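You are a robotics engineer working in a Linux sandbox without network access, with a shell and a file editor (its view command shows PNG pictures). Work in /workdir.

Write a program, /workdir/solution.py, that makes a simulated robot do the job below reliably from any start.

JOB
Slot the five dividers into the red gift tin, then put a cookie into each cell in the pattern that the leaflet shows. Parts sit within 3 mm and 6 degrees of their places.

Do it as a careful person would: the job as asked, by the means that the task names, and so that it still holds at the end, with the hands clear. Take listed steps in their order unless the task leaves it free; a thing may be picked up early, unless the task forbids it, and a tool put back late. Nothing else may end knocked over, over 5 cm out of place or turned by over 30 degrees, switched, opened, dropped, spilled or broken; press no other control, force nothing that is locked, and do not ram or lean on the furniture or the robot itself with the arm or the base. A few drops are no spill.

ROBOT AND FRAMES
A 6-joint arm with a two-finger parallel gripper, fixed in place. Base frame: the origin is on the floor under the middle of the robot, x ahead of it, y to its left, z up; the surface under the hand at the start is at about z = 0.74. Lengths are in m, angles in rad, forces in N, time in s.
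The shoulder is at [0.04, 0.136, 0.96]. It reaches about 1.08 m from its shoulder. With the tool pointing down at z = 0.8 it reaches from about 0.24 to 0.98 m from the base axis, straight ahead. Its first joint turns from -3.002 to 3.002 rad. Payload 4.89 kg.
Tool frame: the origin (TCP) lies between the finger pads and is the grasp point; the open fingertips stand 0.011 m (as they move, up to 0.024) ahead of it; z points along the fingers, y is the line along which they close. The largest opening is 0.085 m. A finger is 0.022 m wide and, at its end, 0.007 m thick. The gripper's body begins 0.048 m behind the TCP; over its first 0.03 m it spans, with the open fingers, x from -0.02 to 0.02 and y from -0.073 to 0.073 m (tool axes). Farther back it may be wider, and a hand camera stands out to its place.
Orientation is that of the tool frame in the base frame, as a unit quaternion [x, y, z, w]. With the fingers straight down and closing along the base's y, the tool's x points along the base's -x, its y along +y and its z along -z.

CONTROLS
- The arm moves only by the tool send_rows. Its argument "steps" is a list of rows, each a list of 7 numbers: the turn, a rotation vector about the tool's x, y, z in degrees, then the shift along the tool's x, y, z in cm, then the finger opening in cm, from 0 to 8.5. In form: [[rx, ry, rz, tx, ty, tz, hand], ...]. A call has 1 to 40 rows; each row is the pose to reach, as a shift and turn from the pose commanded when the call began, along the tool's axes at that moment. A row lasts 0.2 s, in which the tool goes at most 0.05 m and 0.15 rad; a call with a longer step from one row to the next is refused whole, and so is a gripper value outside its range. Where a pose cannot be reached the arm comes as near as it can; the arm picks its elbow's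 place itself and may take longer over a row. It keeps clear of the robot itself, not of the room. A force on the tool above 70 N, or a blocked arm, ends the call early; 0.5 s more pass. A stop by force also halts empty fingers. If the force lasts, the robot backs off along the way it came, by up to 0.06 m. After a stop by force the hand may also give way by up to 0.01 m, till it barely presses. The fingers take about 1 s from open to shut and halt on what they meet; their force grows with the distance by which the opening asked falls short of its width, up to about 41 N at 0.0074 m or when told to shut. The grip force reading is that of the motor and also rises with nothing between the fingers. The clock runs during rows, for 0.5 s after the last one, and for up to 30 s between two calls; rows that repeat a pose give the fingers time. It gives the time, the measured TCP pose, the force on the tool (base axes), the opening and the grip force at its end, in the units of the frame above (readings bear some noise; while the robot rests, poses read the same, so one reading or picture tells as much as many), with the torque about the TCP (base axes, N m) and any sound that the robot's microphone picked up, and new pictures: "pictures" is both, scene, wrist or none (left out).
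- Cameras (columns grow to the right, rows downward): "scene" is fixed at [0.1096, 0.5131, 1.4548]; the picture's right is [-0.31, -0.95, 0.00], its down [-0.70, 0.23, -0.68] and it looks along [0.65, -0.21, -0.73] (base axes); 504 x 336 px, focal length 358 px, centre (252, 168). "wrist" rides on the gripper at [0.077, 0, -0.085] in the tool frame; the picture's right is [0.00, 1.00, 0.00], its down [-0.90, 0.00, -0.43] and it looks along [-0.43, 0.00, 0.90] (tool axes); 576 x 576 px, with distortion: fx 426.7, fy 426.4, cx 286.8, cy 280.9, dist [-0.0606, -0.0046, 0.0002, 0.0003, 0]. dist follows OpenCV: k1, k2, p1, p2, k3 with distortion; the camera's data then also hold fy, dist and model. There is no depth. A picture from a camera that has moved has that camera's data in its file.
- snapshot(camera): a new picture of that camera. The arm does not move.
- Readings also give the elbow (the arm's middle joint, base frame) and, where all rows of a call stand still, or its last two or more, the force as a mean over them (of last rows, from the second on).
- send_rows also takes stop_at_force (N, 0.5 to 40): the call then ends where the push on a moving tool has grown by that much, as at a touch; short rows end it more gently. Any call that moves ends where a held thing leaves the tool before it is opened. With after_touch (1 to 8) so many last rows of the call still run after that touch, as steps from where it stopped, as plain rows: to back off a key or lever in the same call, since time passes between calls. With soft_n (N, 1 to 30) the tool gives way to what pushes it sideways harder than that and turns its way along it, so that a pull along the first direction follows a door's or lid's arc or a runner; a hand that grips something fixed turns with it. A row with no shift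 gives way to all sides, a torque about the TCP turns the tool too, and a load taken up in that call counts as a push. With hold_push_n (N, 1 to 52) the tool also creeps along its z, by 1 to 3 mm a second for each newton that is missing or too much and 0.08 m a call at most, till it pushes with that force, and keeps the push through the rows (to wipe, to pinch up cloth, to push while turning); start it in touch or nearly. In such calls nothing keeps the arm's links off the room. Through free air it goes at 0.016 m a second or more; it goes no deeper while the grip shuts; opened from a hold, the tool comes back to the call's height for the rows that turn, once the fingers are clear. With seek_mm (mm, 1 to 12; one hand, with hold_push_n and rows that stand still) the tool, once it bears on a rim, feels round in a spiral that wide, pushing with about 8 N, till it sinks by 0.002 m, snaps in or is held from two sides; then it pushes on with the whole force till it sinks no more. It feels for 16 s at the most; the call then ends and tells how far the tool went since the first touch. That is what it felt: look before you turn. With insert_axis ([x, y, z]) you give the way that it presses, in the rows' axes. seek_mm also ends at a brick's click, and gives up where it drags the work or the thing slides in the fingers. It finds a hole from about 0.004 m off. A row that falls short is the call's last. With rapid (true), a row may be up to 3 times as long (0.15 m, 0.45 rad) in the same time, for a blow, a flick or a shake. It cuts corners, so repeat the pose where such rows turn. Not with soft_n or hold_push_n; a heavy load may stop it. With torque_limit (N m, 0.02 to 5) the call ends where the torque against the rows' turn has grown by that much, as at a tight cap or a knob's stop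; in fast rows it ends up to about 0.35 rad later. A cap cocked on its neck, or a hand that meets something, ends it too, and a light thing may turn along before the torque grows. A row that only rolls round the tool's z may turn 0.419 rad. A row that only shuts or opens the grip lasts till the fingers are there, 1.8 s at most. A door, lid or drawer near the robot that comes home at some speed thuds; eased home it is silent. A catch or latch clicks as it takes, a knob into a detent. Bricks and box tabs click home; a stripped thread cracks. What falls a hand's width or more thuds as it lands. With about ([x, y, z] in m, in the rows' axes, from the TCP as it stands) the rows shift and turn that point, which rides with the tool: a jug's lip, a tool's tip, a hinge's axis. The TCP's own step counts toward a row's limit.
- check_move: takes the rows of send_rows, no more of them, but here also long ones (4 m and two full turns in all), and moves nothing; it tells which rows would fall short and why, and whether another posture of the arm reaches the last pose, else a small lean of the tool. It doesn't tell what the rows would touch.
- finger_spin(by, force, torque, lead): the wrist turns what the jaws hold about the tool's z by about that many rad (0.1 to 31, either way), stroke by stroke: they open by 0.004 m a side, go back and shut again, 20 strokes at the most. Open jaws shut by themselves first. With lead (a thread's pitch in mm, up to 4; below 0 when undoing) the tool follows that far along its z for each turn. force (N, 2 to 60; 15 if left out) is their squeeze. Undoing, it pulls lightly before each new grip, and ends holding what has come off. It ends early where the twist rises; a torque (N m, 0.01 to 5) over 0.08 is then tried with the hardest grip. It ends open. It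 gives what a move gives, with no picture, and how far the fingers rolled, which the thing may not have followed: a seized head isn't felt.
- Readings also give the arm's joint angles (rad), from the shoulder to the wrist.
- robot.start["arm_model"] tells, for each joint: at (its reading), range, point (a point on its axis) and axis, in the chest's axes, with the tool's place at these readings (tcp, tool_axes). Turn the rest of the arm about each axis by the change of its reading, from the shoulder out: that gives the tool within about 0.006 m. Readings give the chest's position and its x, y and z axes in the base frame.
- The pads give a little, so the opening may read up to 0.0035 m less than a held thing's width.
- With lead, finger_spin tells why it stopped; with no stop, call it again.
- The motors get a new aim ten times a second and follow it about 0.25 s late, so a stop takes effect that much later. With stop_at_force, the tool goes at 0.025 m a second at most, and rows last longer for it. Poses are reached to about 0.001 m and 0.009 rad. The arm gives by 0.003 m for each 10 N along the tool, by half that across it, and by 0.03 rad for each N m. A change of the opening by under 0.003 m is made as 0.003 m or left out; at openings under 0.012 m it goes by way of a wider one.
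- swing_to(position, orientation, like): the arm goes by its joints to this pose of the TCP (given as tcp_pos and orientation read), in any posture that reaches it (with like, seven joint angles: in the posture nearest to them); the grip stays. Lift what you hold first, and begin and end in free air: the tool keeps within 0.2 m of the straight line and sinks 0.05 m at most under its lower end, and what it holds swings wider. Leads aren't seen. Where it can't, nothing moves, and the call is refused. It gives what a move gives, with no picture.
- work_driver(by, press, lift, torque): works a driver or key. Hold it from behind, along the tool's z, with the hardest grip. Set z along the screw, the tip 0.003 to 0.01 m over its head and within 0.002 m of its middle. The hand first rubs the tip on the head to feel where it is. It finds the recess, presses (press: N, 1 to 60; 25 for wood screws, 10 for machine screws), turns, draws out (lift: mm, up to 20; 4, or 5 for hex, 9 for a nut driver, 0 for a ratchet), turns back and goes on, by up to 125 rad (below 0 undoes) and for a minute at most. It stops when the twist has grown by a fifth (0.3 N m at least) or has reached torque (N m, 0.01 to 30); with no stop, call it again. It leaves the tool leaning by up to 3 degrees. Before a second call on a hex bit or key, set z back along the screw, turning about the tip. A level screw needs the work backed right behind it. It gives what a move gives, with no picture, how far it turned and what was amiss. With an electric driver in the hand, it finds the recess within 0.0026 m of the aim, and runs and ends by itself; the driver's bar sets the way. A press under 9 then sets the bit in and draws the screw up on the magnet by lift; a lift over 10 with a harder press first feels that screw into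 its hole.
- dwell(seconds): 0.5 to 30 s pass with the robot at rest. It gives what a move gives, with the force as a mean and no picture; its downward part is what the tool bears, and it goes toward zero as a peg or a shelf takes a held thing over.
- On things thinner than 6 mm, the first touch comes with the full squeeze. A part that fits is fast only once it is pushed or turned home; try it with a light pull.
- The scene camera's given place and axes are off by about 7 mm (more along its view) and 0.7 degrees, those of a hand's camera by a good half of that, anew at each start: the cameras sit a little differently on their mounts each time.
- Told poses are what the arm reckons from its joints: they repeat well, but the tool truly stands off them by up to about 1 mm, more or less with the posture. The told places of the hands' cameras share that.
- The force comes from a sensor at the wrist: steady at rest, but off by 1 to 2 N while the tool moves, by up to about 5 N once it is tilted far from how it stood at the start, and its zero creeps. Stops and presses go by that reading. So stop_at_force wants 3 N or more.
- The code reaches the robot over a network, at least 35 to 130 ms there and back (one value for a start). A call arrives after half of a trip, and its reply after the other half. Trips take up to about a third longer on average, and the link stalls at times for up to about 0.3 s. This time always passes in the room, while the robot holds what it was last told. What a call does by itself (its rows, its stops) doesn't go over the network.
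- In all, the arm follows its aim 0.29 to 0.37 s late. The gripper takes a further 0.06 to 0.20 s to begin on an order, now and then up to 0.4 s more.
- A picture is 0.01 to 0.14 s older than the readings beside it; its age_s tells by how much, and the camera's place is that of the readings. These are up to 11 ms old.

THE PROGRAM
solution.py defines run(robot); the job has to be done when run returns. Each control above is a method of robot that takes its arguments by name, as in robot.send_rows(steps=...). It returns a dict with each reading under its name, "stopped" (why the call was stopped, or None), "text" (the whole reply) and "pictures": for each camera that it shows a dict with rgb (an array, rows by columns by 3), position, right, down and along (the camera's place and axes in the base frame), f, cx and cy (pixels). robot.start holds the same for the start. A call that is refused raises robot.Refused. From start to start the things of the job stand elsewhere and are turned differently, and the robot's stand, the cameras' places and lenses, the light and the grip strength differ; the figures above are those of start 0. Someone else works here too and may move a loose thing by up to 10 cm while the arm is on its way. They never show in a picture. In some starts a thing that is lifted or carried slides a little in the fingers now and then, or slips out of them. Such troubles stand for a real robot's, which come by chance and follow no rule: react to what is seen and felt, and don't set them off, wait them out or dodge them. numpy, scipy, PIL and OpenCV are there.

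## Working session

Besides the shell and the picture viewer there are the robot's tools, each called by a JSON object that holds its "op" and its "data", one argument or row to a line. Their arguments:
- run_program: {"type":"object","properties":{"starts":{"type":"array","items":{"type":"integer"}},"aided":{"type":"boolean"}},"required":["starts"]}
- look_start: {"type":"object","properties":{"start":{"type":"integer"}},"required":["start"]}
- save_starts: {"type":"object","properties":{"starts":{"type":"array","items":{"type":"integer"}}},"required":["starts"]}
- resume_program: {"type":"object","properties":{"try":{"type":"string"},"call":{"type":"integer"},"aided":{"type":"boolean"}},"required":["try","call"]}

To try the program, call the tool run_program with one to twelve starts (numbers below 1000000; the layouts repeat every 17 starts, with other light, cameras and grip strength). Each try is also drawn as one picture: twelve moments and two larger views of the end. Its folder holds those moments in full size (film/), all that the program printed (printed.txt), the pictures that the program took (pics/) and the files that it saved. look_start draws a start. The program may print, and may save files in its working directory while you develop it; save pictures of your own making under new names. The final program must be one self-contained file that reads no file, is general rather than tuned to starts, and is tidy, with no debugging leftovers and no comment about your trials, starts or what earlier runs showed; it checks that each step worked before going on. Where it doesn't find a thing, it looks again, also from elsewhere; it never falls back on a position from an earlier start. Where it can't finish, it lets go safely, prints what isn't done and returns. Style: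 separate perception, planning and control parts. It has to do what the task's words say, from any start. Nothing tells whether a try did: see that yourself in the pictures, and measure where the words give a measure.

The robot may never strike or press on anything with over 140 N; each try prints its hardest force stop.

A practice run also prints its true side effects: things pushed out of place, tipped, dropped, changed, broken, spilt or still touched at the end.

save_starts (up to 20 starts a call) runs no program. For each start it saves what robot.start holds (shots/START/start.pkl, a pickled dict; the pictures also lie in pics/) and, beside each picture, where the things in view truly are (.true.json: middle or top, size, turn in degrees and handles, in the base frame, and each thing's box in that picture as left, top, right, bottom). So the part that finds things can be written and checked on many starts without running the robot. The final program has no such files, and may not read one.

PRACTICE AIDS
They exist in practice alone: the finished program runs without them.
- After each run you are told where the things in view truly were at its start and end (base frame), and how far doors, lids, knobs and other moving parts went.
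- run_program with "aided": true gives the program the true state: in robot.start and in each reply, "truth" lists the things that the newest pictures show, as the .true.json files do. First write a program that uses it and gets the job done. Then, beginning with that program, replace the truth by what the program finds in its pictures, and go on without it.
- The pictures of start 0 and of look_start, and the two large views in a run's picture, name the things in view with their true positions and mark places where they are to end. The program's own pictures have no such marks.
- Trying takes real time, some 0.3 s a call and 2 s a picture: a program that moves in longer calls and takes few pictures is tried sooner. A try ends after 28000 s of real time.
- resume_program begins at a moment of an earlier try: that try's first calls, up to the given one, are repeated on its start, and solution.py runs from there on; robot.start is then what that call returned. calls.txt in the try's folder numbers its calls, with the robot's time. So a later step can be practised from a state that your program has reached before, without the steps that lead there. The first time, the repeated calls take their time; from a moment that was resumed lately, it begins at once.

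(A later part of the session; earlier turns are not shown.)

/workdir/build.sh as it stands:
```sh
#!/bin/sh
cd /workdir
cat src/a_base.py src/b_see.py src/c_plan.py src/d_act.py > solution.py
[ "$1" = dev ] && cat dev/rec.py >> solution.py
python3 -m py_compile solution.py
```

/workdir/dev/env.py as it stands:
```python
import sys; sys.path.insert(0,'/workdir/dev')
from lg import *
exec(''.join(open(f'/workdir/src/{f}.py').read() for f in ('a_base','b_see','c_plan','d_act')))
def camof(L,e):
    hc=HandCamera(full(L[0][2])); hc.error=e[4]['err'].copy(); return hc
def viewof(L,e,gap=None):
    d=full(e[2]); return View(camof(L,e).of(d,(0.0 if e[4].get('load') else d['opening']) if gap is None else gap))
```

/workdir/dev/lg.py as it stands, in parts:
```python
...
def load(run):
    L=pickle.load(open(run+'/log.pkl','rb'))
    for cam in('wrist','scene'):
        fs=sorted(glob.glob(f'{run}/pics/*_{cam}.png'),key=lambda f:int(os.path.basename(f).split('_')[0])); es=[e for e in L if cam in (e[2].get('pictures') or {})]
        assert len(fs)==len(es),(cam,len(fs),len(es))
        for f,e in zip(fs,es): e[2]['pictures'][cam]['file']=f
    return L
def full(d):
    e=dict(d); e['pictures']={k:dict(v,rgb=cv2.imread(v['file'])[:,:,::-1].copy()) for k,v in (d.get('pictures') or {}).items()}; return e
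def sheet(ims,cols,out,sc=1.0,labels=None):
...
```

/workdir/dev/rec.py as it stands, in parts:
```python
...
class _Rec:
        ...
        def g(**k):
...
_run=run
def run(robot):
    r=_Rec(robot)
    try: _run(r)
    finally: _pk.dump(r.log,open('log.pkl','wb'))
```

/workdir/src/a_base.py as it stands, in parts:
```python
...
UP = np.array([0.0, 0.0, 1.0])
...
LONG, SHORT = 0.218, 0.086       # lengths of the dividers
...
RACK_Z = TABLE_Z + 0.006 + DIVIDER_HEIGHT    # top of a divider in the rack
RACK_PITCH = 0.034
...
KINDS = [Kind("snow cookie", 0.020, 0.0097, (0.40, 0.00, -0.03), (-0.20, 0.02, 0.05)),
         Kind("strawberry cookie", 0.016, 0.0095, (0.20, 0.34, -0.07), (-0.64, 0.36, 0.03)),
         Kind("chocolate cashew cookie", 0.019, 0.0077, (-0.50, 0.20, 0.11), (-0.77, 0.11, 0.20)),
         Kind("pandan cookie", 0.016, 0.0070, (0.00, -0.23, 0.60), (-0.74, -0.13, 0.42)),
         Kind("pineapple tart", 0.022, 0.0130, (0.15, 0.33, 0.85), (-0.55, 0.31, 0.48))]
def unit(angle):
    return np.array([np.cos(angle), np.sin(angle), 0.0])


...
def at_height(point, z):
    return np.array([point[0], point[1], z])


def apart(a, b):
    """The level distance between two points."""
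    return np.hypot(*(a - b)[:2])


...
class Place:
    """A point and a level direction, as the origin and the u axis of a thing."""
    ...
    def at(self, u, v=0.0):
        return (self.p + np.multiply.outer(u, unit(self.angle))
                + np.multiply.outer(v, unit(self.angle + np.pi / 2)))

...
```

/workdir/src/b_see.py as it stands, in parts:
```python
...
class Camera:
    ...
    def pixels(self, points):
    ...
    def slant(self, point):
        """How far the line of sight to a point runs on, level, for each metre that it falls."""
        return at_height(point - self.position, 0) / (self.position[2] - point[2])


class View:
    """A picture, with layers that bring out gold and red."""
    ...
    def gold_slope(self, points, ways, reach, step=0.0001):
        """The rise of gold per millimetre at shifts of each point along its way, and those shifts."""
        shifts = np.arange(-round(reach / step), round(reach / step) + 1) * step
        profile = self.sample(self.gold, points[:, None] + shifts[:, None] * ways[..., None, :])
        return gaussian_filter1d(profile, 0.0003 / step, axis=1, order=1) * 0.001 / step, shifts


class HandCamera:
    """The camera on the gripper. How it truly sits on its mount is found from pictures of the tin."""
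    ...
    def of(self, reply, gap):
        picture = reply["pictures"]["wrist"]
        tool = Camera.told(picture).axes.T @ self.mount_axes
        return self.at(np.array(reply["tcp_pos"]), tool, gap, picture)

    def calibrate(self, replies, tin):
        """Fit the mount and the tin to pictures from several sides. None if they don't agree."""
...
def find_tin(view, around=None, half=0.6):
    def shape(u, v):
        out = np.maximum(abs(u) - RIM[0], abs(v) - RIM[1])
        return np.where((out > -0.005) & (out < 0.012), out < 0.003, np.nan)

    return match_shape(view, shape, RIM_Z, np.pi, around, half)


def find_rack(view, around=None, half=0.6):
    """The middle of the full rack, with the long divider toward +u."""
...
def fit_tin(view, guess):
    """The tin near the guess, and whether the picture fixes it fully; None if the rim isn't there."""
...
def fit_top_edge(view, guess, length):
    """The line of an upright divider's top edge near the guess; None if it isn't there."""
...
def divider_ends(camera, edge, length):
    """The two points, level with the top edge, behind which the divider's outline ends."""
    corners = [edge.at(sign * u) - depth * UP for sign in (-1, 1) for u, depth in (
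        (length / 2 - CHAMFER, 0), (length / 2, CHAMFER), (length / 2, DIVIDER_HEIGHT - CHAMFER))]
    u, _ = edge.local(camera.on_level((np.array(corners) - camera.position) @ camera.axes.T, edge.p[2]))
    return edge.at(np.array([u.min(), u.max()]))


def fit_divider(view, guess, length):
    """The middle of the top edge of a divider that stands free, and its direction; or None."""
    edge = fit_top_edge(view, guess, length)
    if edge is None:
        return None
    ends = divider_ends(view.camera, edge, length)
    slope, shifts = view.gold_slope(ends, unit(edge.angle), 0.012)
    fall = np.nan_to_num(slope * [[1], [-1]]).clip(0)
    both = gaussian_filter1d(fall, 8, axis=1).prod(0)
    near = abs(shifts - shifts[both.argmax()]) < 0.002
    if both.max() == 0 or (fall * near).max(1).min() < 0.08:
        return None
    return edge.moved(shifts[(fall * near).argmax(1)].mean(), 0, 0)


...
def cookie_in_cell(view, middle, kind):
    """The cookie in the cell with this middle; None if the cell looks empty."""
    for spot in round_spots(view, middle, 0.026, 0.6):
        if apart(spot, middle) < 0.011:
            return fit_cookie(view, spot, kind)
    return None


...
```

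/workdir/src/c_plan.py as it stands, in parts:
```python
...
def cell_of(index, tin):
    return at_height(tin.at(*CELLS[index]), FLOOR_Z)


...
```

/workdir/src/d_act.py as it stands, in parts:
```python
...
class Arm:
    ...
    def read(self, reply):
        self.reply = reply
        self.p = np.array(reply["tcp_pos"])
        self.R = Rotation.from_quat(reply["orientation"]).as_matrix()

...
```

View /workdir/v/a.png

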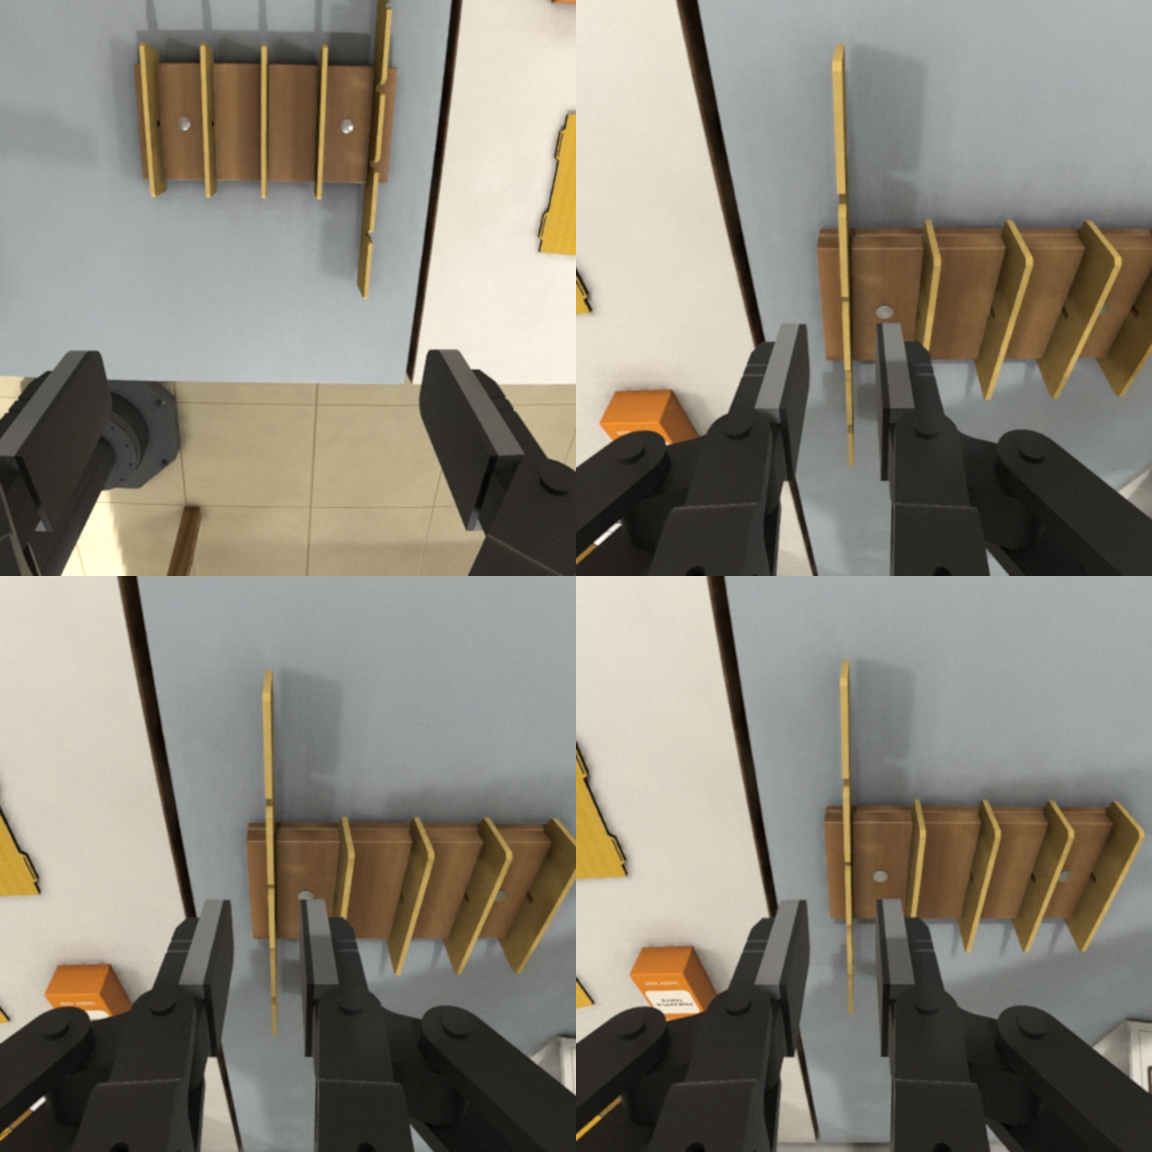

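```bash
cd /workdir && python3 - <<'E'
exec(open('/workdir/dev/env.py').read())
L=load('runs/019_start2')
rack=find_rack(viewof(L,L[10]),np.array([.957,.229,.76]),0.22); print(rack.p,np.degrees(rack.angle))
for i in (11,12,13):
    v=viewof(L,L[i]); g=Place(at_height(rack.at(2*RACK_PITCH),RACK_Z),rack.angle+np.pi/2)
    edge=fit_top_edge(v,g,LONG); print(i,g.p,edge and (edge.p,np.degrees(edge.angle)))
    ends=divider_ends(v.camera,edge,LONG); print(v.camera.pixels(ends))
    slope,shifts=v.gold_slope(ends,unit(edge.angle),0.012)
    fall=np.nan_to_num(slope*[[1],[-1]]).clip(0); print(fall.max(1),shifts[fall.argmax(1)])
E
```

```text
[0.957 0.229 0.761] 315.12678732195275
11 [1.0052 0.181  0.776 ] (array([1.0042, 0.182 , 0.776 ]), np.float64(405.25438984867276))
[[263.1856  46.0657]
 [275.5048 466.2525]]
[0.3431 0.0683] [-0.0006  0.0003]
12 [1.0052 0.181  0.776 ] (array([1.0042, 0.182 , 0.776 ]), np.float64(405.1247994939951))
[[268.94    95.9765]
 [274.4801 459.2719]]
[0.3054 0.0717] [-0.0006  0.0002]
13 [1.0052 0.181  0.776 ] (array([1.004 , 0.1822, 0.776 ]), np.float64(405.10497890820096))
[[270.3856  85.0921]
 [274.6636 437.6392]]
[0.2419 0.0668] [-0.0007  0.0001]
```

```bash
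cd /workdir && ls runs/019_start0; cat runs/019_start0/printed.txt | tail -5; head -c 1500 runs/019_start0/calls.txt; ls runs/019_start0/film
```

```text
calls.txt
film
film.png
log.pkl
pics
printed.txt
solution.py
pandan cookie 0 [1. 0.] [ 1.3 -0.3]
chocolate cashew cookie 0 [ 1. -0.] [ 0.7 -2.9]
strawberry cookie 0 [-1. -1.] [ 1.5 -1.6]
snow cookie 0 [1. 0.] [-0.5 -0.2]
The dividers and the cookies are in place.
1 0.1 s snapshot
2 0.2 s snapshot
3 1.6 s snapshot
4 2.2 s snapshot
5 8.3 s send_rows
6 11.4 s send_rows
7 14.6 s send_rows
8 17.5 s send_rows
9 20.8 s send_rows
10 25.6 s send_rows
11 35.5 s send_rows
12 37.2 s send_rows
13 39.0 s send_rows
14 40.9 s send_rows
15 42.6 s send_rows
16 46.2 s send_rows
17 47.8 s send_rows
18 49.3 s send_rows
19 52.3 s send_rows
20 53.8 s send_rows
21 55.6 s send_rows
22 58.4 s send_rows
23 60.0 s send_rows
24 61.7 s send_rows
25 63.8 s send_rows
26 65.6 s send_rows
27 69.3 s send_rows
28 70.9 s send_rows
29 72.4 s send_rows
30 75.5 s send_rows
31 77.2 s send_rows
32 78.9 s send_rows
33 83.0 s send_rows
34 84.5 s send_rows
35 86.3 s send_rows
36 88.2 s send_rows
37 89.9 s send_rows
38 93.7 s send_rows
39 95.3 s send_rows
40 96.6 s send_rows
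41 99.6 s send_rows
42 101.2 s send_rows
43 102.9 s send_rows
44 106.7 s send_rows
45 108.3 s send_rows
46 110.0 s send_rows
47 111.9 s send_rows
48 113.7 s send_rows
49 117.5 s send_rows
50 119.1 s send_rows
51 120.6 s send_rows
52 123.6 s send_rows
53 125.1 s send_rows
54 126.7 s send_rows
55 130.7 s send_rows
56 132.2 s send_rows
57 133.9 s send_rows
58 135.9 s send_rows
59 137.6 s send_rows
60 141.4 s send_rows
61 142.9 s send_rows
62 144.5 s send_rows
63 147.5 s send_rows
64 149.1 s send_rows
65 150.8 s send_rows
66 154.6 s send_rows
67 159.9 s send_rows
68 162.1 s send_rows
69 164.1 s send_rows
70 165.6 s send_rows
71 167.2 s send_rows
72 169.7 s send_rows
73 171.3 s send_rows
74 172.6 s send_rows
75 1700_0s.png
01_2s.png
02_35s.png
03_52s.png
04_75s.png
05_100s.png
06_131s.png
07_170s.png
08_212s.png
09_252s.png
10_314s.png
11_377s.png
```

```bash
cd /workdir && ls start0 start0/pics; python3 -c "
import cv2
a=cv2.imread('start0/pics/000_scene.png'); print(a.shape); cv2.imwrite('v/a.png',cv2.resize(a,None,fx=2.5,fy=2.5,interpolation=cv2.INTER_CUBIC))"; python3 -c "
import json; d=json.load(open('shots/0/pics/000_scene.true.json')); print(type(d)); print(json.dumps(d)[:1500])"
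```

```text
start0:
pics

start0/pics:
000_scene.json
000_scene.png
000_wrist.json
000_wrist.png
(336, 504, 3)
<class 'dict'>
{"time_s": 0.0, "things": [{"name": "gift tin", "centre": [0.661, 0.398, 0.752], "size": [0.226, 0.094, 0.024], "yaw": 50.0, "tilt": 0, "foot_top_z": [0.74, 0.764], "box": [169, 164, 268, 222]}, {"name": "long divider", "centre": [0.899, 0.145, 0.761], "size": [0.218, 0.003, 0.03], "yaw": 45.0, "tilt": 0, "foot_top_z": [0.746, 0.776], "box": [246, 98, 313, 126]}, {"name": "short divider", "centre": [0.803, 0.241, 0.761], "size": [0.086, 0.003, 0.03], "yaw": 45.0, "tilt": 0, "foot_top_z": [0.746, 0.776], "box": [245, 130, 274, 148]}, {"name": "short divider", "centre": [0.827, 0.217, 0.761], "size": [0.086, 0.003, 0.03], "yaw": 45.0, "tilt": 0, "foot_top_z": [0.746, 0.776], "box": [251, 124, 279, 140]}, {"name": "short divider", "centre": [0.851, 0.193, 0.761], "size": [0.086, 0.003, 0.03], "yaw": 45.0, "tilt": 0, "foot_top_z": [0.746, 0.776], "box": [256, 117, 283, 133]}, {"name": "short divider", "centre": [0.875, 0.169, 0.761], "size": [0.086, 0.003, 0.03], "yaw": 45.0, "tilt": 0, "foot_top_z": [0.746, 0.776], "box": [261, 110, 288, 127]}, {"name": "pineapple tart", "centre": [0.498, 0.551, 0.755], "size": [0.029, 0.029, 0.022], "yaw": -113.0, "tilt": 0, "foot_top_z": [0.744, 0.765], "box": [161, 260, 176, 275]}, {"name": "pineapple tart", "centre": [0.54, 0.509, 0.755], "size": [0.029, 0.029, 0.022], "yaw": -144.0, "tilt": 0, "foot_top_z": [0.744, 0.765], "box": [177, 238, 191, 252]}, {"name": "pandan cookie", "centre": [0.576, 0.625, 0.752], "size": [0.029, 0.029, 0.016],
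```

View /workdir/v/a.png

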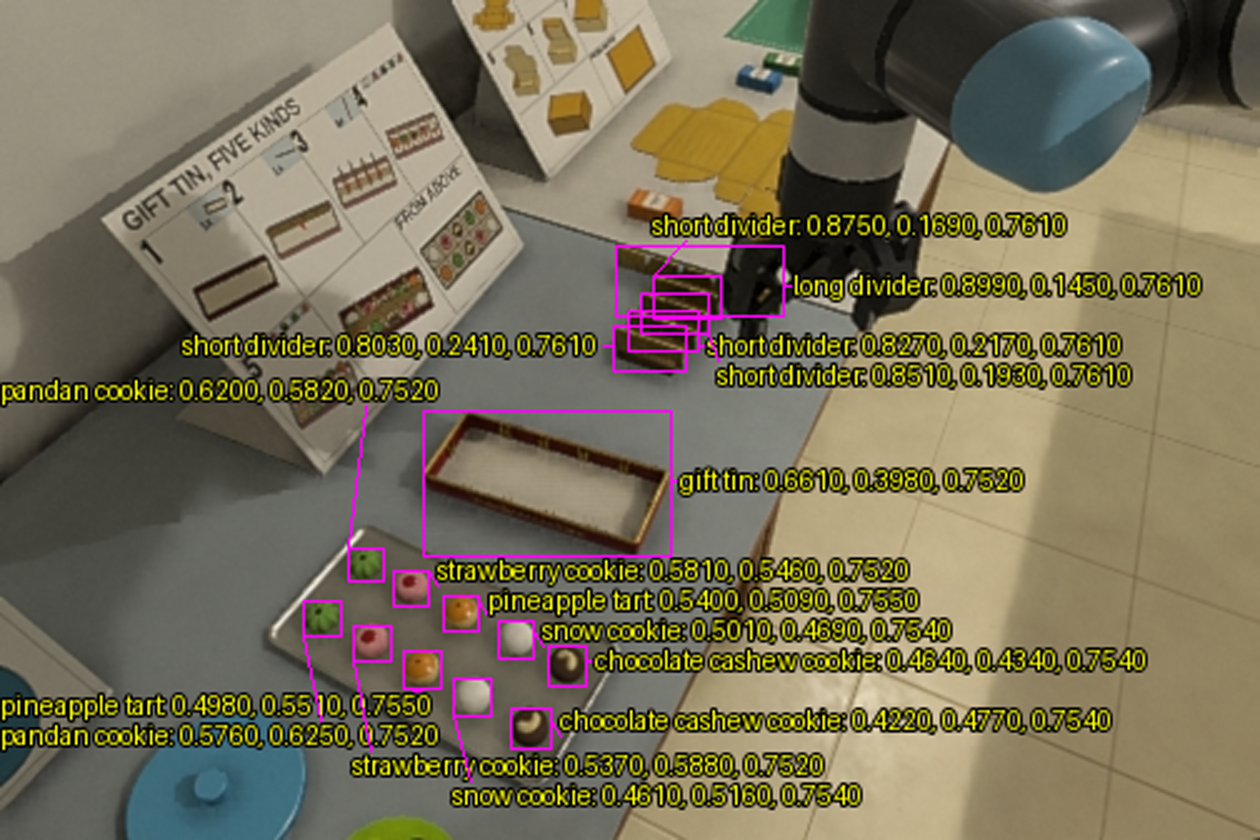

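```bash
cd /workdir && python3 - <<'E'
import re
s=open('src/b_see.py').read()
s=s.replace("(fall * near).max(1).min() < 0.08","(fall * near).max(1).min() < 0.03")
open('src/b_see.py','w').write(s)
s=open('dev/rec.py').read()
s=s.replace("""    try: _run(r)
""","""    try:
        _run(r)
        if 'truth' in robot.start: r.snapshot(camera='scene')
""")
open('dev/rec.py','w').write(s)
E
cat > dev/score.py <<'E'
"""usage: score.py RUNPREFIX... ; final errors of the parts from the truth logged in aided runs"""
import sys,glob,pickle,numpy as np
def final(L):
    for e in L[::-1]:
        t=e[2].get('truth')
        if t and len(t)>=16: return t
def score(run):
    L=pickle.load(open(run+'/log.pkl','rb')); T=final(L)
    tin=[t for t in T if t['name']=='gift tin'][0]; st=[e[4] for e in L if e[4] and e[4].get('tin')][-1]
    a=np.radians(tin['yaw']); b=st['tin'][1]; d=(b-a+np.pi/2)%np.pi-np.pi/2
    a=b if abs(d)<np.radians(0.6) else b-d
    R=np.array([[np.cos(a),np.sin(a)],[-np.sin(a),np.cos(a)]]); c=np.array(tin['centre'][:2])
    t0=[t for t in L[0][2]['truth'] if t['name']=='gift tin'][0]
    dv=[];ck={}
    for t in T:
        u,v=R@(np.array(t['centre'][:2])-c)*1000; z=t['centre'][2]*1000
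        if t['name']=='long divider': dv.append((np.hypot(u,v),z-759,t['tilt']))
        elif t['name']=='short divider': dv.append((np.hypot(min(abs(u-k) for k in(-66,-22,22,66)),v),z-759,t['tilt']))
        elif t['name']!='gift tin':
            col=int(np.clip(round(u/44),-2,2)); row=1 if v>0 else -1
            ck[(0 if row>0 else 5)+col+2 if abs(v)<47 and abs(u)<113 else 10+len(ck)]=(t['name'][:3],u-44*col,v-22.4*row,t['tilt'],t['foot_top_z'][0])
    dv=np.array(dv); errs=[np.hypot(x[1],x[2]) for x in ck.values()]
    pat=''.join(ck[i][0][:2] if i in ck else '__' for i in range(10))
    print(run[5:],'t',int(L[-2][2].get('time_s',0)),'tin %.0f'%(1000*np.linalg.norm(c-t0['centre'][:2])),'div %.1f dz %.0f tilt %.0f'%(dv[:,0].max(),abs(dv[:,1]).max(),dv[:,2].max()),'PAT OK' if pat=='snstchpapipipachstsn' else pat,
          'ck',' '.join(('%.1f'%np.hypot(ck[i][1],ck[i][2]))+('*' if np.hypot(ck[i][1],ck[i][2])>3 else '')+('T%d'%ck[i][3] if ck[i][3]>3 else '') for i in sorted(ck)))
    return ck
if __name__=='__main__':
    for p in sys.argv[1:]:
        for run in sorted(glob.glob(f'runs/{p}*'),key=lambda r:int(r.split('start')[1])): score(run)
E
python3 dev/score.py 019_start0; ./build.sh dev
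```

```text
019_start0 t 374 tin 1 div 1.0 dz 0 tilt 0 PAT OK ck 0.6 0.7 1.4 0.1 2.4 0.8 0.1 1.8 1.5 0.6
```

{"op": "run_program", "data": {
  "starts": [2,8,11,16],
  "aided": true
}}

```text
start 2: the program ran to its end; ended at 389 s after 177 calls; force stops 0; side effects: none; picture: runs/020_start2/film.png
truly, at the start (base frame, m): gift tin middle [0.734, 0.407, 0.752], turned -130.0 degrees; long divider middle [1.005, 0.181, 0.761], turned 45.0 degrees; short divider middle [0.909, 0.277, 0.761], turned 45.0 degrees; short divider middle [0.933, 0.253, 0.761], turned 45.0 degrees; short divider middle [0.957, 0.229, 0.761], turned 45.0 degrees; short divider middle [0.981, 0.205, 0.761], turned 45.0 degrees; pineapple tart middle [0.587, 0.576, 0.755], turned -115.0 degrees; pineapple tart middle [0.627, 0.532, 0.755], turned -146.0 degrees; pandan cookie middle [0.667, 0.647, 0.752], turned 51.0 degrees; pandan cookie middle [0.709, 0.602, 0.752], turned 6.0 degrees; chocolate cashew cookie middle [0.508, 0.504, 0.754], turned 104.0 degrees; chocolate cashew cookie middle [0.549, 0.46, 0.754], turned -162.0 degrees; strawberry cookie middle [0.627, 0.611, 0.752], turned 76.0 degrees; strawberry cookie middle [0.669, 0.567, 0.752], turned -129.0 degrees; snow cookie middle [0.548, 0.541, 0.754], turned 121.0 degrees; snow cookie middle [0.587, 0.493, 0.754], turned -11.0 degrees
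truly, at the end (base frame, m): gift tin middle [0.734, 0.407, 0.752], turned -130.0 degrees; long divider middle [0.734, 0.407, 0.759], turned 50.0 degrees; short divider middle [0.691, 0.357, 0.759], turned 140.0 degrees; short divider middle [0.719, 0.391, 0.759], turned 140.0 degrees; short divider middle [0.748, 0.424, 0.759], turned 140.0 degrees; short divider middle [0.776, 0.458, 0.759], turned 140.0 degrees; pineapple tart middle [0.774, 0.489, 0.755], turned -108.0 degrees; pineapple tart middle [0.696, 0.327, 0.755], turned -174.0 degrees; pandan cookie middle [0.723, 0.36, 0.752], turned 24.0 degrees; pandan cookie middle [0.746, 0.457, 0.752], turned -8.0 degrees; chocolate cashew cookie middle [0.716, 0.422, 0.754], turned 79.0 degrees; chocolate cashew cookie middle [0.751, 0.394, 0.754], turned -176.0 degrees; strawberry cookie middle [0.689, 0.388, 0.752], turned 67.0 degrees; strawberry cookie middle [0.781, 0.428, 0.752], turned -137.0 degrees; snow cookie middle [0.659, 0.354, 0.754], turned 124.0 degrees; snow cookie middle [0.808, 0.462, 0.754], turned -19.0 degrees
pressed -0.00046738592442618215 False
Setback: the fingers met something at the snow cookie
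snow cookie 0 [-1.  1.] [-1.3 -0.2]
strawberry cookie 0 [-2.  0.] [0.7 1.1]
chocolate cashew cookie 0 [1. 0.] [-1.5 -0.8]
pandan cookie 0 [0. 1.] [-0.4  1.4]
pineapple tart 0 [-1.  0.] [0.3 0.5]
pineapple tart 0 [-0.  0.] [0.7 0.6]
pandan cookie 0 [1. 1.] [ 1.2 -0.1]
chocolate cashew cookie 0 [-0.  1.] [-0.6  0. ]
strawberry cookie 0 [-1.  0.] [1.8 1.1]
snow cookie 0 [0. 1.] [-0.1  0.2]
The dividers and the cookies are in place.

start 8: the program ran to its end; ended at 443 s after 192 calls; force stops 0; side effects: none; picture: runs/020_start8/film.png
truly, at the start (base frame, m): gift tin middle [0.867, 0.425, 0.752], turned -44.0 degrees; long divider middle [0.899, 0.216, 0.761], turned 45.0 degrees; short divider middle [0.802, 0.312, 0.761], turned 45.0 degrees; short divider middle [0.826, 0.288, 0.761], turned 45.0 degrees; short divider middle [0.851, 0.264, 0.761], turned 45.0 degrees; short divider middle [0.875, 0.24, 0.761], turned 45.0 degrees; pineapple tart middle [0.522, 0.546, 0.755], turned -92.0 degrees; pineapple tart middle [0.576, 0.522, 0.755], turned -123.0 degrees; pandan cookie middle [0.567, 0.643, 0.752], turned 74.0 degrees; pandan cookie middle [0.624, 0.619, 0.752], turned 29.0 degrees; chocolate cashew cookie middle [0.478, 0.449, 0.754], turned 127.0 degrees; chocolate cashew cookie middle [0.533, 0.425, 0.754], turned -139.0 degrees; strawberry cookie middle [0.545, 0.594, 0.752], turned 100.0 degrees; strawberry cookie middle [0.601, 0.571, 0.752], turned -106.0 degrees; snow cookie middle [0.5, 0.499, 0.754], turned 144.0 degrees; snow cookie middle [0.555, 0.47, 0.754], turned 13.0 degrees
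truly, at the end (base frame, m): gift tin middle [0.868, 0.426, 0.752], turned -44.0 degrees; long divider middle [0.868, 0.426, 0.759], turned -44.0 degrees; short divider middle [0.915, 0.38, 0.759], turned 46.0 degrees; short divider middle [0.884, 0.411, 0.759], turned 46.0 degrees; short divider middle [0.852, 0.441, 0.759], turned 46.0 degrees; short divider middle [0.821, 0.472, 0.759], turned 46.0 degrees; pineapple tart middle [0.787, 0.472, 0.755], turned -102.0 degrees; pineapple tart middle [0.576, 0.522, 0.755], turned -123.0 degrees; pandan cookie middle [0.82, 0.44, 0.752], turned 63.0 degrees; pandan cookie middle [0.915, 0.411, 0.752], turned 17.0 degrees; chocolate cashew cookie middle [0.852, 0.41, 0.754], turned 111.0 degrees; chocolate cashew cookie middle [0.883, 0.442, 0.754], turned -154.0 degrees; strawberry cookie middle [0.884, 0.38, 0.752], turned 74.0 degrees; strawberry cookie middle [0.851, 0.473, 0.752], turned -120.0 degrees; snow cookie middle [0.82, 0.503, 0.754], turned 129.0 degrees; snow cookie middle [0.915, 0.349, 0.754], turned -17.0 degrees
Setback: the pictures of the tin don't agree
Setback: the pictures of the tin don't agree
snow cookie -5 [1. 1.] [-0.9  0.8]
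strawberry cookie 0 [-2.  0.] [0.7 1.2]
chocolate cashew cookie 0 [1. 0.] [-0.3 -1. ]
pandan cookie 0 [1. 0.] [-3.9  2.6]
pineapple tart 0 [-1. -1.] [-2.2  0.5]
Setback: the pineapple tart has been moved
Setback: the pineapple tart has been moved
Setback: the pineapple tart has been moved
Setback: the pineapple tart has been moved
Setback: the pineapple tart has been moved
pandan cookie -9 [1. 0.] [-0.6  4. ]
chocolate cashew cookie -9 [0. 1.] [-0.5 -1.1]
strawberry cookie -5 [-0.  1.] [0.1 0.3]
snow cookie -5 [1. 1.] [-0.6  0.8]
Not done: cell 6

start 11: the program ran to its end; ended at 417 s after 190 calls; force stops 0; side effects: none; picture: runs/020_start11/film.png
truly, at the start (base frame, m): gift tin middle [0.683, 0.581, 0.752], turned 36.0 degrees; long divider middle [0.899, 0.287, 0.761], turned 45.0 degrees; short divider middle [0.802, 0.383, 0.761], turned 45.0 degrees; short divider middle [0.826, 0.359, 0.761], turned 45.0 degrees; short divider middle [0.851, 0.335, 0.761], turned 45.0 degrees; short divider middle [0.875, 0.311, 0.761], turned 45.0 degrees; pineapple tart middle [0.541, 0.729, 0.755], turned -122.0 degrees; pineapple tart middle [0.576, 0.68, 0.755], turned -153.0 degrees; pandan cookie middle [0.629, 0.79, 0.752], turned 44.0 degrees; pandan cookie middle [0.666, 0.74, 0.752], turned -1.0 degrees; chocolate cashew cookie middle [0.454, 0.667, 0.754], turned 97.0 degrees; chocolate cashew cookie middle [0.489, 0.618, 0.754], turned -169.0 degrees; strawberry cookie middle [0.585, 0.759, 0.752], turned 69.0 degrees; strawberry cookie middle [0.622, 0.71, 0.752], turned -136.0 degrees; snow cookie middle [0.499, 0.699, 0.754], turned 114.0 degrees; snow cookie middle [0.531, 0.647, 0.754], turned -18.0 degrees
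truly, at the end (base frame, m): gift tin middle [0.683, 0.58, 0.752], turned 35.0 degrees; long divider middle [0.683, 0.58, 0.759], turned 35.0 degrees; short divider middle [0.629, 0.542, 0.759], turned 125.0 degrees; short divider middle [0.665, 0.568, 0.759], turned 125.0 degrees; short divider middle [0.701, 0.593, 0.759], turned 125.0 degrees; short divider middle [0.737, 0.618, 0.759], turned 125.0 degrees; pineapple tart middle [0.541, 0.728, 0.755], turned -122.0 degrees; pineapple tart middle [0.624, 0.511, 0.755], turned -159.0 degrees; pandan cookie middle [0.706, 0.623, 0.752], turned 37.0 degrees; pandan cookie middle [0.666, 0.74, 0.752], turned -1.0 degrees; chocolate cashew cookie middle [0.671, 0.597, 0.754], turned 89.0 degrees; chocolate cashew cookie middle [0.696, 0.561, 0.754], turned -175.0 degrees; strawberry cookie middle [0.733, 0.585, 0.752], turned 61.0 degrees; strawberry cookie middle [0.634, 0.573, 0.752], turned -143.0 degrees; snow cookie middle [0.769, 0.613, 0.754], turned 102.0 degrees; snow cookie middle [0.599, 0.548, 0.754], turned -8.0 degrees
snow cookie 0 [ 1. -0.] [0.3 0.8]
strawberry cookie 0 [1. 0.] [-0.7 -0.1]
chocolate cashew cookie 0 [ 1. -1.] [ 0.8 -2.7]
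pandan cookie -14 [1. 0.] [-2.9  1.3]
Setback: the pineapple tart has been moved
Setback: the pineapple tart has been moved
Setback: the pineapple tart has been moved
Setback: the pineapple tart has been moved
Setback: the pineapple tart has been moved
pineapple tart 0 [-2. -1.] [ 0.3 -0.3]
Setback: the pandan cookie has been moved
Setback: the pandan cookie has been moved
Setback: the pandan cookie has been moved
Setback: the pandan cookie has been moved
Setback: the pandan cookie has been moved
chocolate cashew cookie 0 [ 0. -1.] [-0.4 -1.1]
strawberry cookie -5 [ 1. -0.] [ 0.8 -3. ]
snow cookie -9 [2. 0.] [ 1.4 -0.1]
Not done: cell 5, cell 7

start 16: the program ran to its end; ended at 425 s after 189 calls; force stops 0; side effects: none; picture: runs/020_start16/film.png
truly, at the start (base frame, m): gift tin middle [0.878, 0.431, 0.752], turned 137.0 degrees; long divider middle [1.005, 0.11, 0.761], turned 45.0 degrees; short divider middle [0.909, 0.206, 0.761], turned 45.0 degrees; short divider middle [0.933, 0.182, 0.761], turned 45.0 degrees; short divider middle [0.957, 0.158, 0.761], turned 45.0 degrees; short divider middle [0.981, 0.134, 0.761], turned 45.0 degrees; pineapple tart middle [0.605, 0.49, 0.755], turned -111.0 degrees; pineapple tart middle [0.649, 0.45, 0.755], turned -142.0 degrees; pandan cookie middle [0.68, 0.567, 0.752], turned 55.0 degrees; pandan cookie middle [0.726, 0.525, 0.752], turned 10.0 degrees; chocolate cashew cookie middle [0.532, 0.413, 0.754], turned 108.0 degrees; chocolate cashew cookie middle [0.576, 0.372, 0.754], turned -158.0 degrees; strawberry cookie middle [0.643, 0.528, 0.752], turned 80.0 degrees; strawberry cookie middle [0.688, 0.488, 0.752], turned -125.0 degrees; snow cookie middle [0.57, 0.453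, 0.754], turned 125.0 degrees; snow cookie middle [0.611, 0.408, 0.754], turned -7.0 degrees
truly, at the end (base frame, m): gift tin middle [0.88, 0.431, 0.752], turned 137.0 degrees; long divider middle [0.88, 0.431, 0.759], turned -43.0 degrees; short divider middle [0.928, 0.386, 0.759], turned 47.0 degrees; short divider middle [0.896, 0.416, 0.759], turned 47.0 degrees; short divider middle [0.864, 0.446, 0.759], turned 47.0 degrees; short divider middle [0.832, 0.476, 0.759], turned 47.0 degrees; pineapple tart middle [0.801, 0.474, 0.755], turned -106.0 degrees; pineapple tart middle [0.649, 0.45, 0.755], turned -142.0 degrees; pandan cookie middle [0.832, 0.445, 0.752], turned 48.0 degrees; pandan cookie middle [0.726, 0.525, 0.752], turned 10.0 degrees; chocolate cashew cookie middle [0.865, 0.415, 0.754], turned 95.0 degrees; chocolate cashew cookie middle [0.895, 0.449, 0.754], turned -158.0 degrees; strawberry cookie middle [0.898, 0.385, 0.752], turned 78.0 degrees; strawberry cookie middle [0.863, 0.477, 0.752], turned -133.0 degrees; snow cookie middle [0.832, 0.507, 0.754], turned 124.0 degrees; snow cookie middle [0.93, 0.355, 0.754], turned -29.0 degrees
snow cookie -9 [1. 1.] [-0.4  0.5]
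strawberry cookie -5 [-1. -0.] [0.6 0.7]
chocolate cashew cookie 0 [0. 0.] [0.3 0.7]
pandan cookie 0 [ 1. -0.] [0.5 1. ]
pineapple tart 0 [-0. -1.] [0.3 0.2]
Setback: the pineapple tart has been moved
Setback: the pineapple tart has been moved
Setback: the pineapple tart has been moved
Setback: the pineapple tart has been moved
Setback: the pineapple tart has been moved
Setback: the pandan cookie has been moved
Setback: the pandan cookie has been moved
Setback: the pandan cookie has been moved
Setback: the pandan cookie has been moved
Setback: the pandan cookie has been moved
chocolate cashew cookie -9 [ 1. -0.] [-2.4  4.1]
strawberry cookie -9 [-1. -0.] [-0.1 -0.6]
snow cookie -5 [1. 1.] [ 0.5 -0.4]
Not done: cell 6, cell 7
```

```bash
cd /workdir && python3 dev/score.py 020; python3 - <<'E'
exec(open('/workdir/dev/env.py').read())
ims=[];lab=[]
for s in (8,11,16):
    L=load(f'runs/020_start{s}'); seen=set()
    for i,e in enumerate(L[:-1]):
        if e[3]=='fill/feel' and not L[i+1][3].startswith('fill/take'):
            key=tuple(e[4]['cells'])+(np.round(e[2]['tcp_pos'],2).tobytes(),)
            if key in seen: continue
            seen.add(key); v=viewof(L,e); ims.append(v.camera.lens['rgb']); lab.append(f"{s} {i} lean {np.degrees(e[4]['goal'][2]):.0f}")
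print(lab); sheet(ims,3,'v/a.png',0.7,lab)
E
```

```text
020_start2 t 388 tin 0 div 1.2 dz 0 tilt 0 snstch__pipipachstsn ck 1.3 0.5 1.0 0.6 2.3 1.1 1.4 2.3 2.0 168.5*
020_start8 t 442 tin 1 div 0.6 dz 0 tilt 0 sn__chpapi__pachstsn ck 0.9 0.5 0.9 2.3 0.7 0.6 0.9 0.2 219.1* 232.3*
020_start11 t 416 tin 1 div 0.7 dz 0 tilt 0 snstchpa__pi__chstsn ck 1.3 0.5 1.6 0.7 1.0 0.6 1.8 1.7 180.4* 119.5*
020_start16 t 424 tin 2 div 0.2 dz 0 tilt 0 sn__chpapi____chstsn ck 1.1 0.5 0.6 0.9 1.7 0.5 1.1 153.4* 89.8* 172.5*
['8 132 lean -14', '11 110 lean -9', '11 140 lean -14', '16 119 lean -20', '16 139 lean -14']
```

View /workdir/v/a.png

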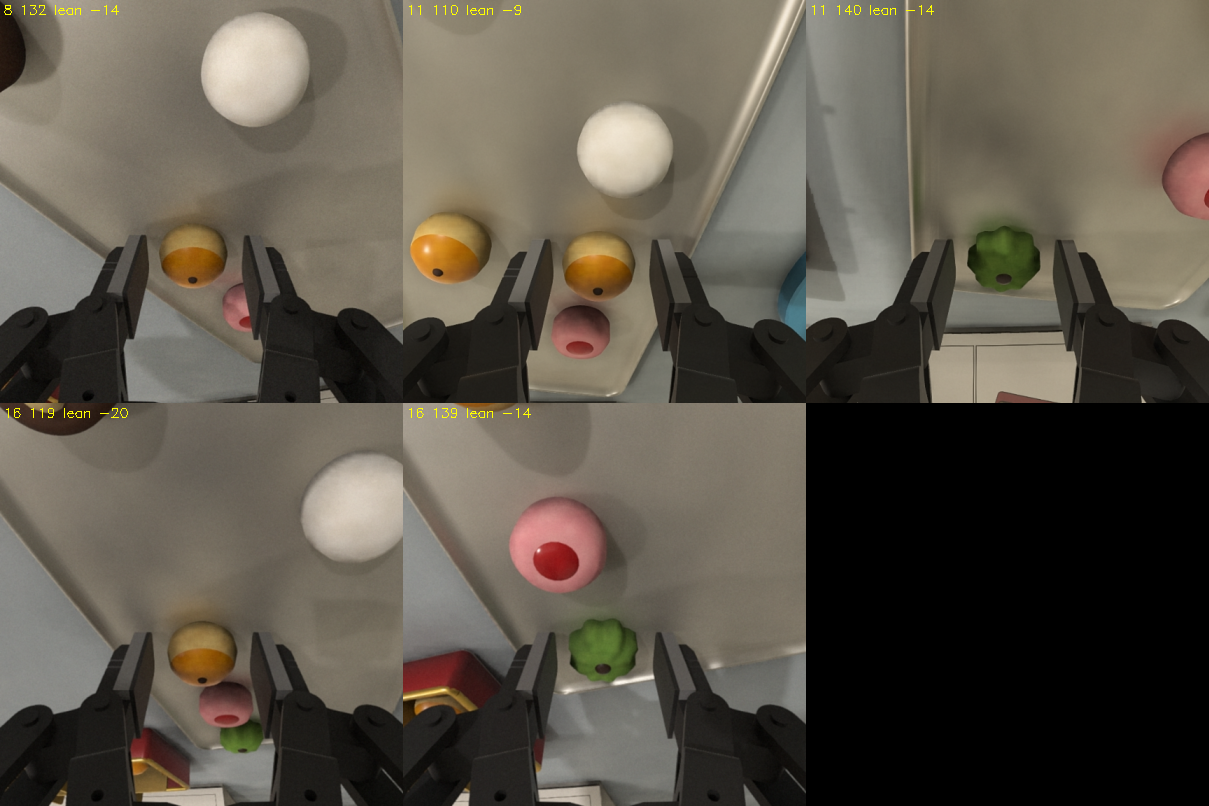

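```bash
cd /workdir && python3 - <<'E'
s=open('dev/score.py').read()
s=s.replace('''def final(L):
    for e in L[::-1]:
        t=e[2].get('truth')
        if t and len(t)>=16: return t
''','''def track(L):
    """the true state of all things after each entry"""
    from scipy.optimize import linear_sum_assignment as lsa
    cur=[dict(t) for t in L[0][2]['truth']]; out=[]
    for e in L:
        T=e[2].get('truth') or []; cur=list(cur); tcp=e[2].get('tcp_pos')
        for n in {t['name'] for t in T}:
            new=[t for t in T if t['name']==n]; idx=[i for i,t in enumerate(cur) if t['name']==n]
            while len(idx)<len(new): cur.append(new[len(idx)]); idx.append(len(cur)-1)
            if len(new)==len(idx):
                for i,t in zip(idx,new): cur[i]=t
            else:
                C=np.array([[np.linalg.norm(np.subtract(t['centre'],cur[i]['centre'])) for i in idx] for t in new])
                C=np.where(C<0.004,C,1+0.1*C-0.5*np.array([cur[i]['centre'][2]>0.765 for i in idx]))
                for a,b in zip(*lsa(C)): cur[idx[b]]=new[a]
        out.append(cur)
    return out
def final(L): return track(L)[-1]
''')
open('dev/score.py','w').write(s)
E
python3 dev/score.py 020; cat >> dev/env.py <<'E'
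from score import track
def truecookie(T,p):
    c=min([t for t in T if 'cookie' in t['name'] or 'tart' in t['name']],key=lambda t:apart(np.array(t['centre']),p)); return c
def kindof(name): return [k for k in KINDS if k.name==name][0]
def crop(v,p,half=70,sc=2):
    x,y=v.camera.pixels(p); M=np.float32([[sc,0,sc*(half-x)],[0,sc,sc*(half-y)]])
    return cv2.warpAffine(v.camera.lens['rgb'],M,(2*half*sc,2*half*sc),flags=cv2.INTER_CUBIC)
E
python3 - <<'E'
exec(open('/workdir/dev/env.py').read())
ims=[];lab=[]
for run in ('019_start0','020_start8','020_start11','020_start16'):
    L=load(f'runs/{run}'); TT=track(L)
    for i,e in enumerate(L[:-1]):
        if e[3]=='fill/look/travel/move':
            idx=(set(L[i-1][4]['cells'])-set(e[4]['cells'])).pop(); v=viewof(L,e); tin=Place(*e[4]['tin']); tin=fit_tin(v,tin)[0] or tin
            m=cell_of(idx,tin); t=truecookie(TT[i],m); k=kindof(t['name']); f=cookie_in_cell(v,m,k)
            ims.append(crop(v,m+0.01*UP,70,1)); lab.append('%.1f s%.2f'%(1000*apart(f.p,np.array(t['centre'])) if f else -1,np.linalg.norm(v.camera.slant(m))))
sheet(ims,8,'v/a.png',1.3,lab)
E
```

```text
020_start2 t 388 tin 0 div 1.2 dz 0 tilt 0 PAT OK ck 1.3 0.5 1.0 2.1 0.6 2.3 1.1 1.4 2.3 2.0 168.5*
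020_start8 t 442 tin 1 div 0.6 dz 0 tilt 0 snstchpapi__pachstsn ck 0.9 0.7 0.5 0.9 2.3 0.7 0.6 0.9 0.2 219.1* 498.3* 658.8* 247.3* 232.3*
020_start11 t 416 tin 1 div 0.7 dz 0 tilt 0 snstchpa__pi__chstsn ck 1.3 0.5 1.6 0.7 1.0 0.6 1.8 1.7 180.4* 119.5* 189.5* 150.6*
020_start16 t 424 tin 2 div 0.2 dz 0 tilt 0 snstchpapi____chstsn ck 1.1 1.2 0.5 0.6 0.9 1.7 0.5 1.1 153.4* 89.8* 172.5*
```

View /workdir/v/a.png

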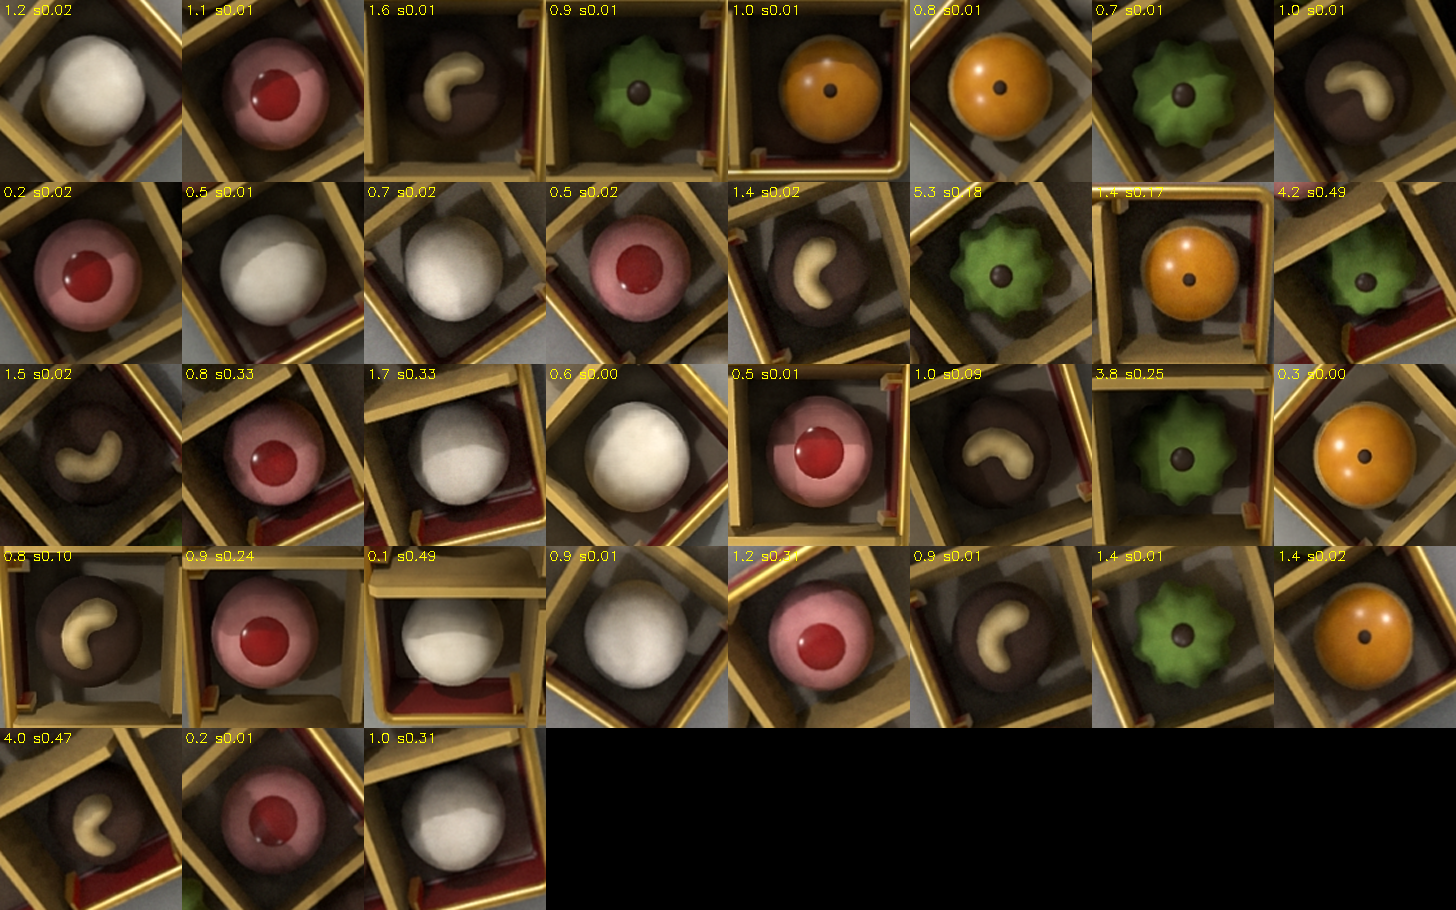

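```bash
cd /workdir && python3 - <<'E'
exec(open('/workdir/dev/env.py').read())
L=load('runs/020_start8')
es=[e for e in L if e[3]=='calibrate/travel/move' and e[2].get('pictures')]
print(len(es))
ims=[]
for k in range(3):
    rs=[full(e[2]) for e in es[5*k:5*k+5]]; hc=HandCamera(full(L[0][2]))
    tin=find_tin(View(hc.of(rs[2],0.085)),np.array([.867,.425,.76]),0.25); print(tin and (tin.p,np.degrees(tin.angle)))
    t=hc.calibrate(rs,tin); print(t and t.p,hc.error)
    if k==0: ims=[r['pictures']['wrist']['rgb'] for r in rs]
L=load('runs/020_start2')
for i,e in enumerate(L[:-1]):
    if e[3]=='fill/feel' and not L[i+1][3].startswith('fill/take'):
        print(i,e[2]['stopped'],e[2]['wrist_force'],e[2]['tcp_pos'],e[4]['goal'],L[i-1][2]['wrist_force']); ims.append(full(e[2])['pictures']['wrist']['rgb'])
        print([ (t['name'],t['centre']) for t in e[2]['truth'] if 'snow' in t['name']])
sheet(ims,3,'v/a.png',0.8)
E
```

```text
15
(array([0.869 , 0.421 , 0.7625]), np.float64(136.36395524113593))
None [0. 0. 0. 0. 0. 0.]
NoneTraceback (most recent call last):
  File "<stdin>", line 9, in <module>
  File "<string>", line 244, in calibrate
  File "<string>", line 327, in rim_marks
  File "<string>", line 320, in rim_points
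AttributeError: 'NoneType' object has no attribute 'moved'
```

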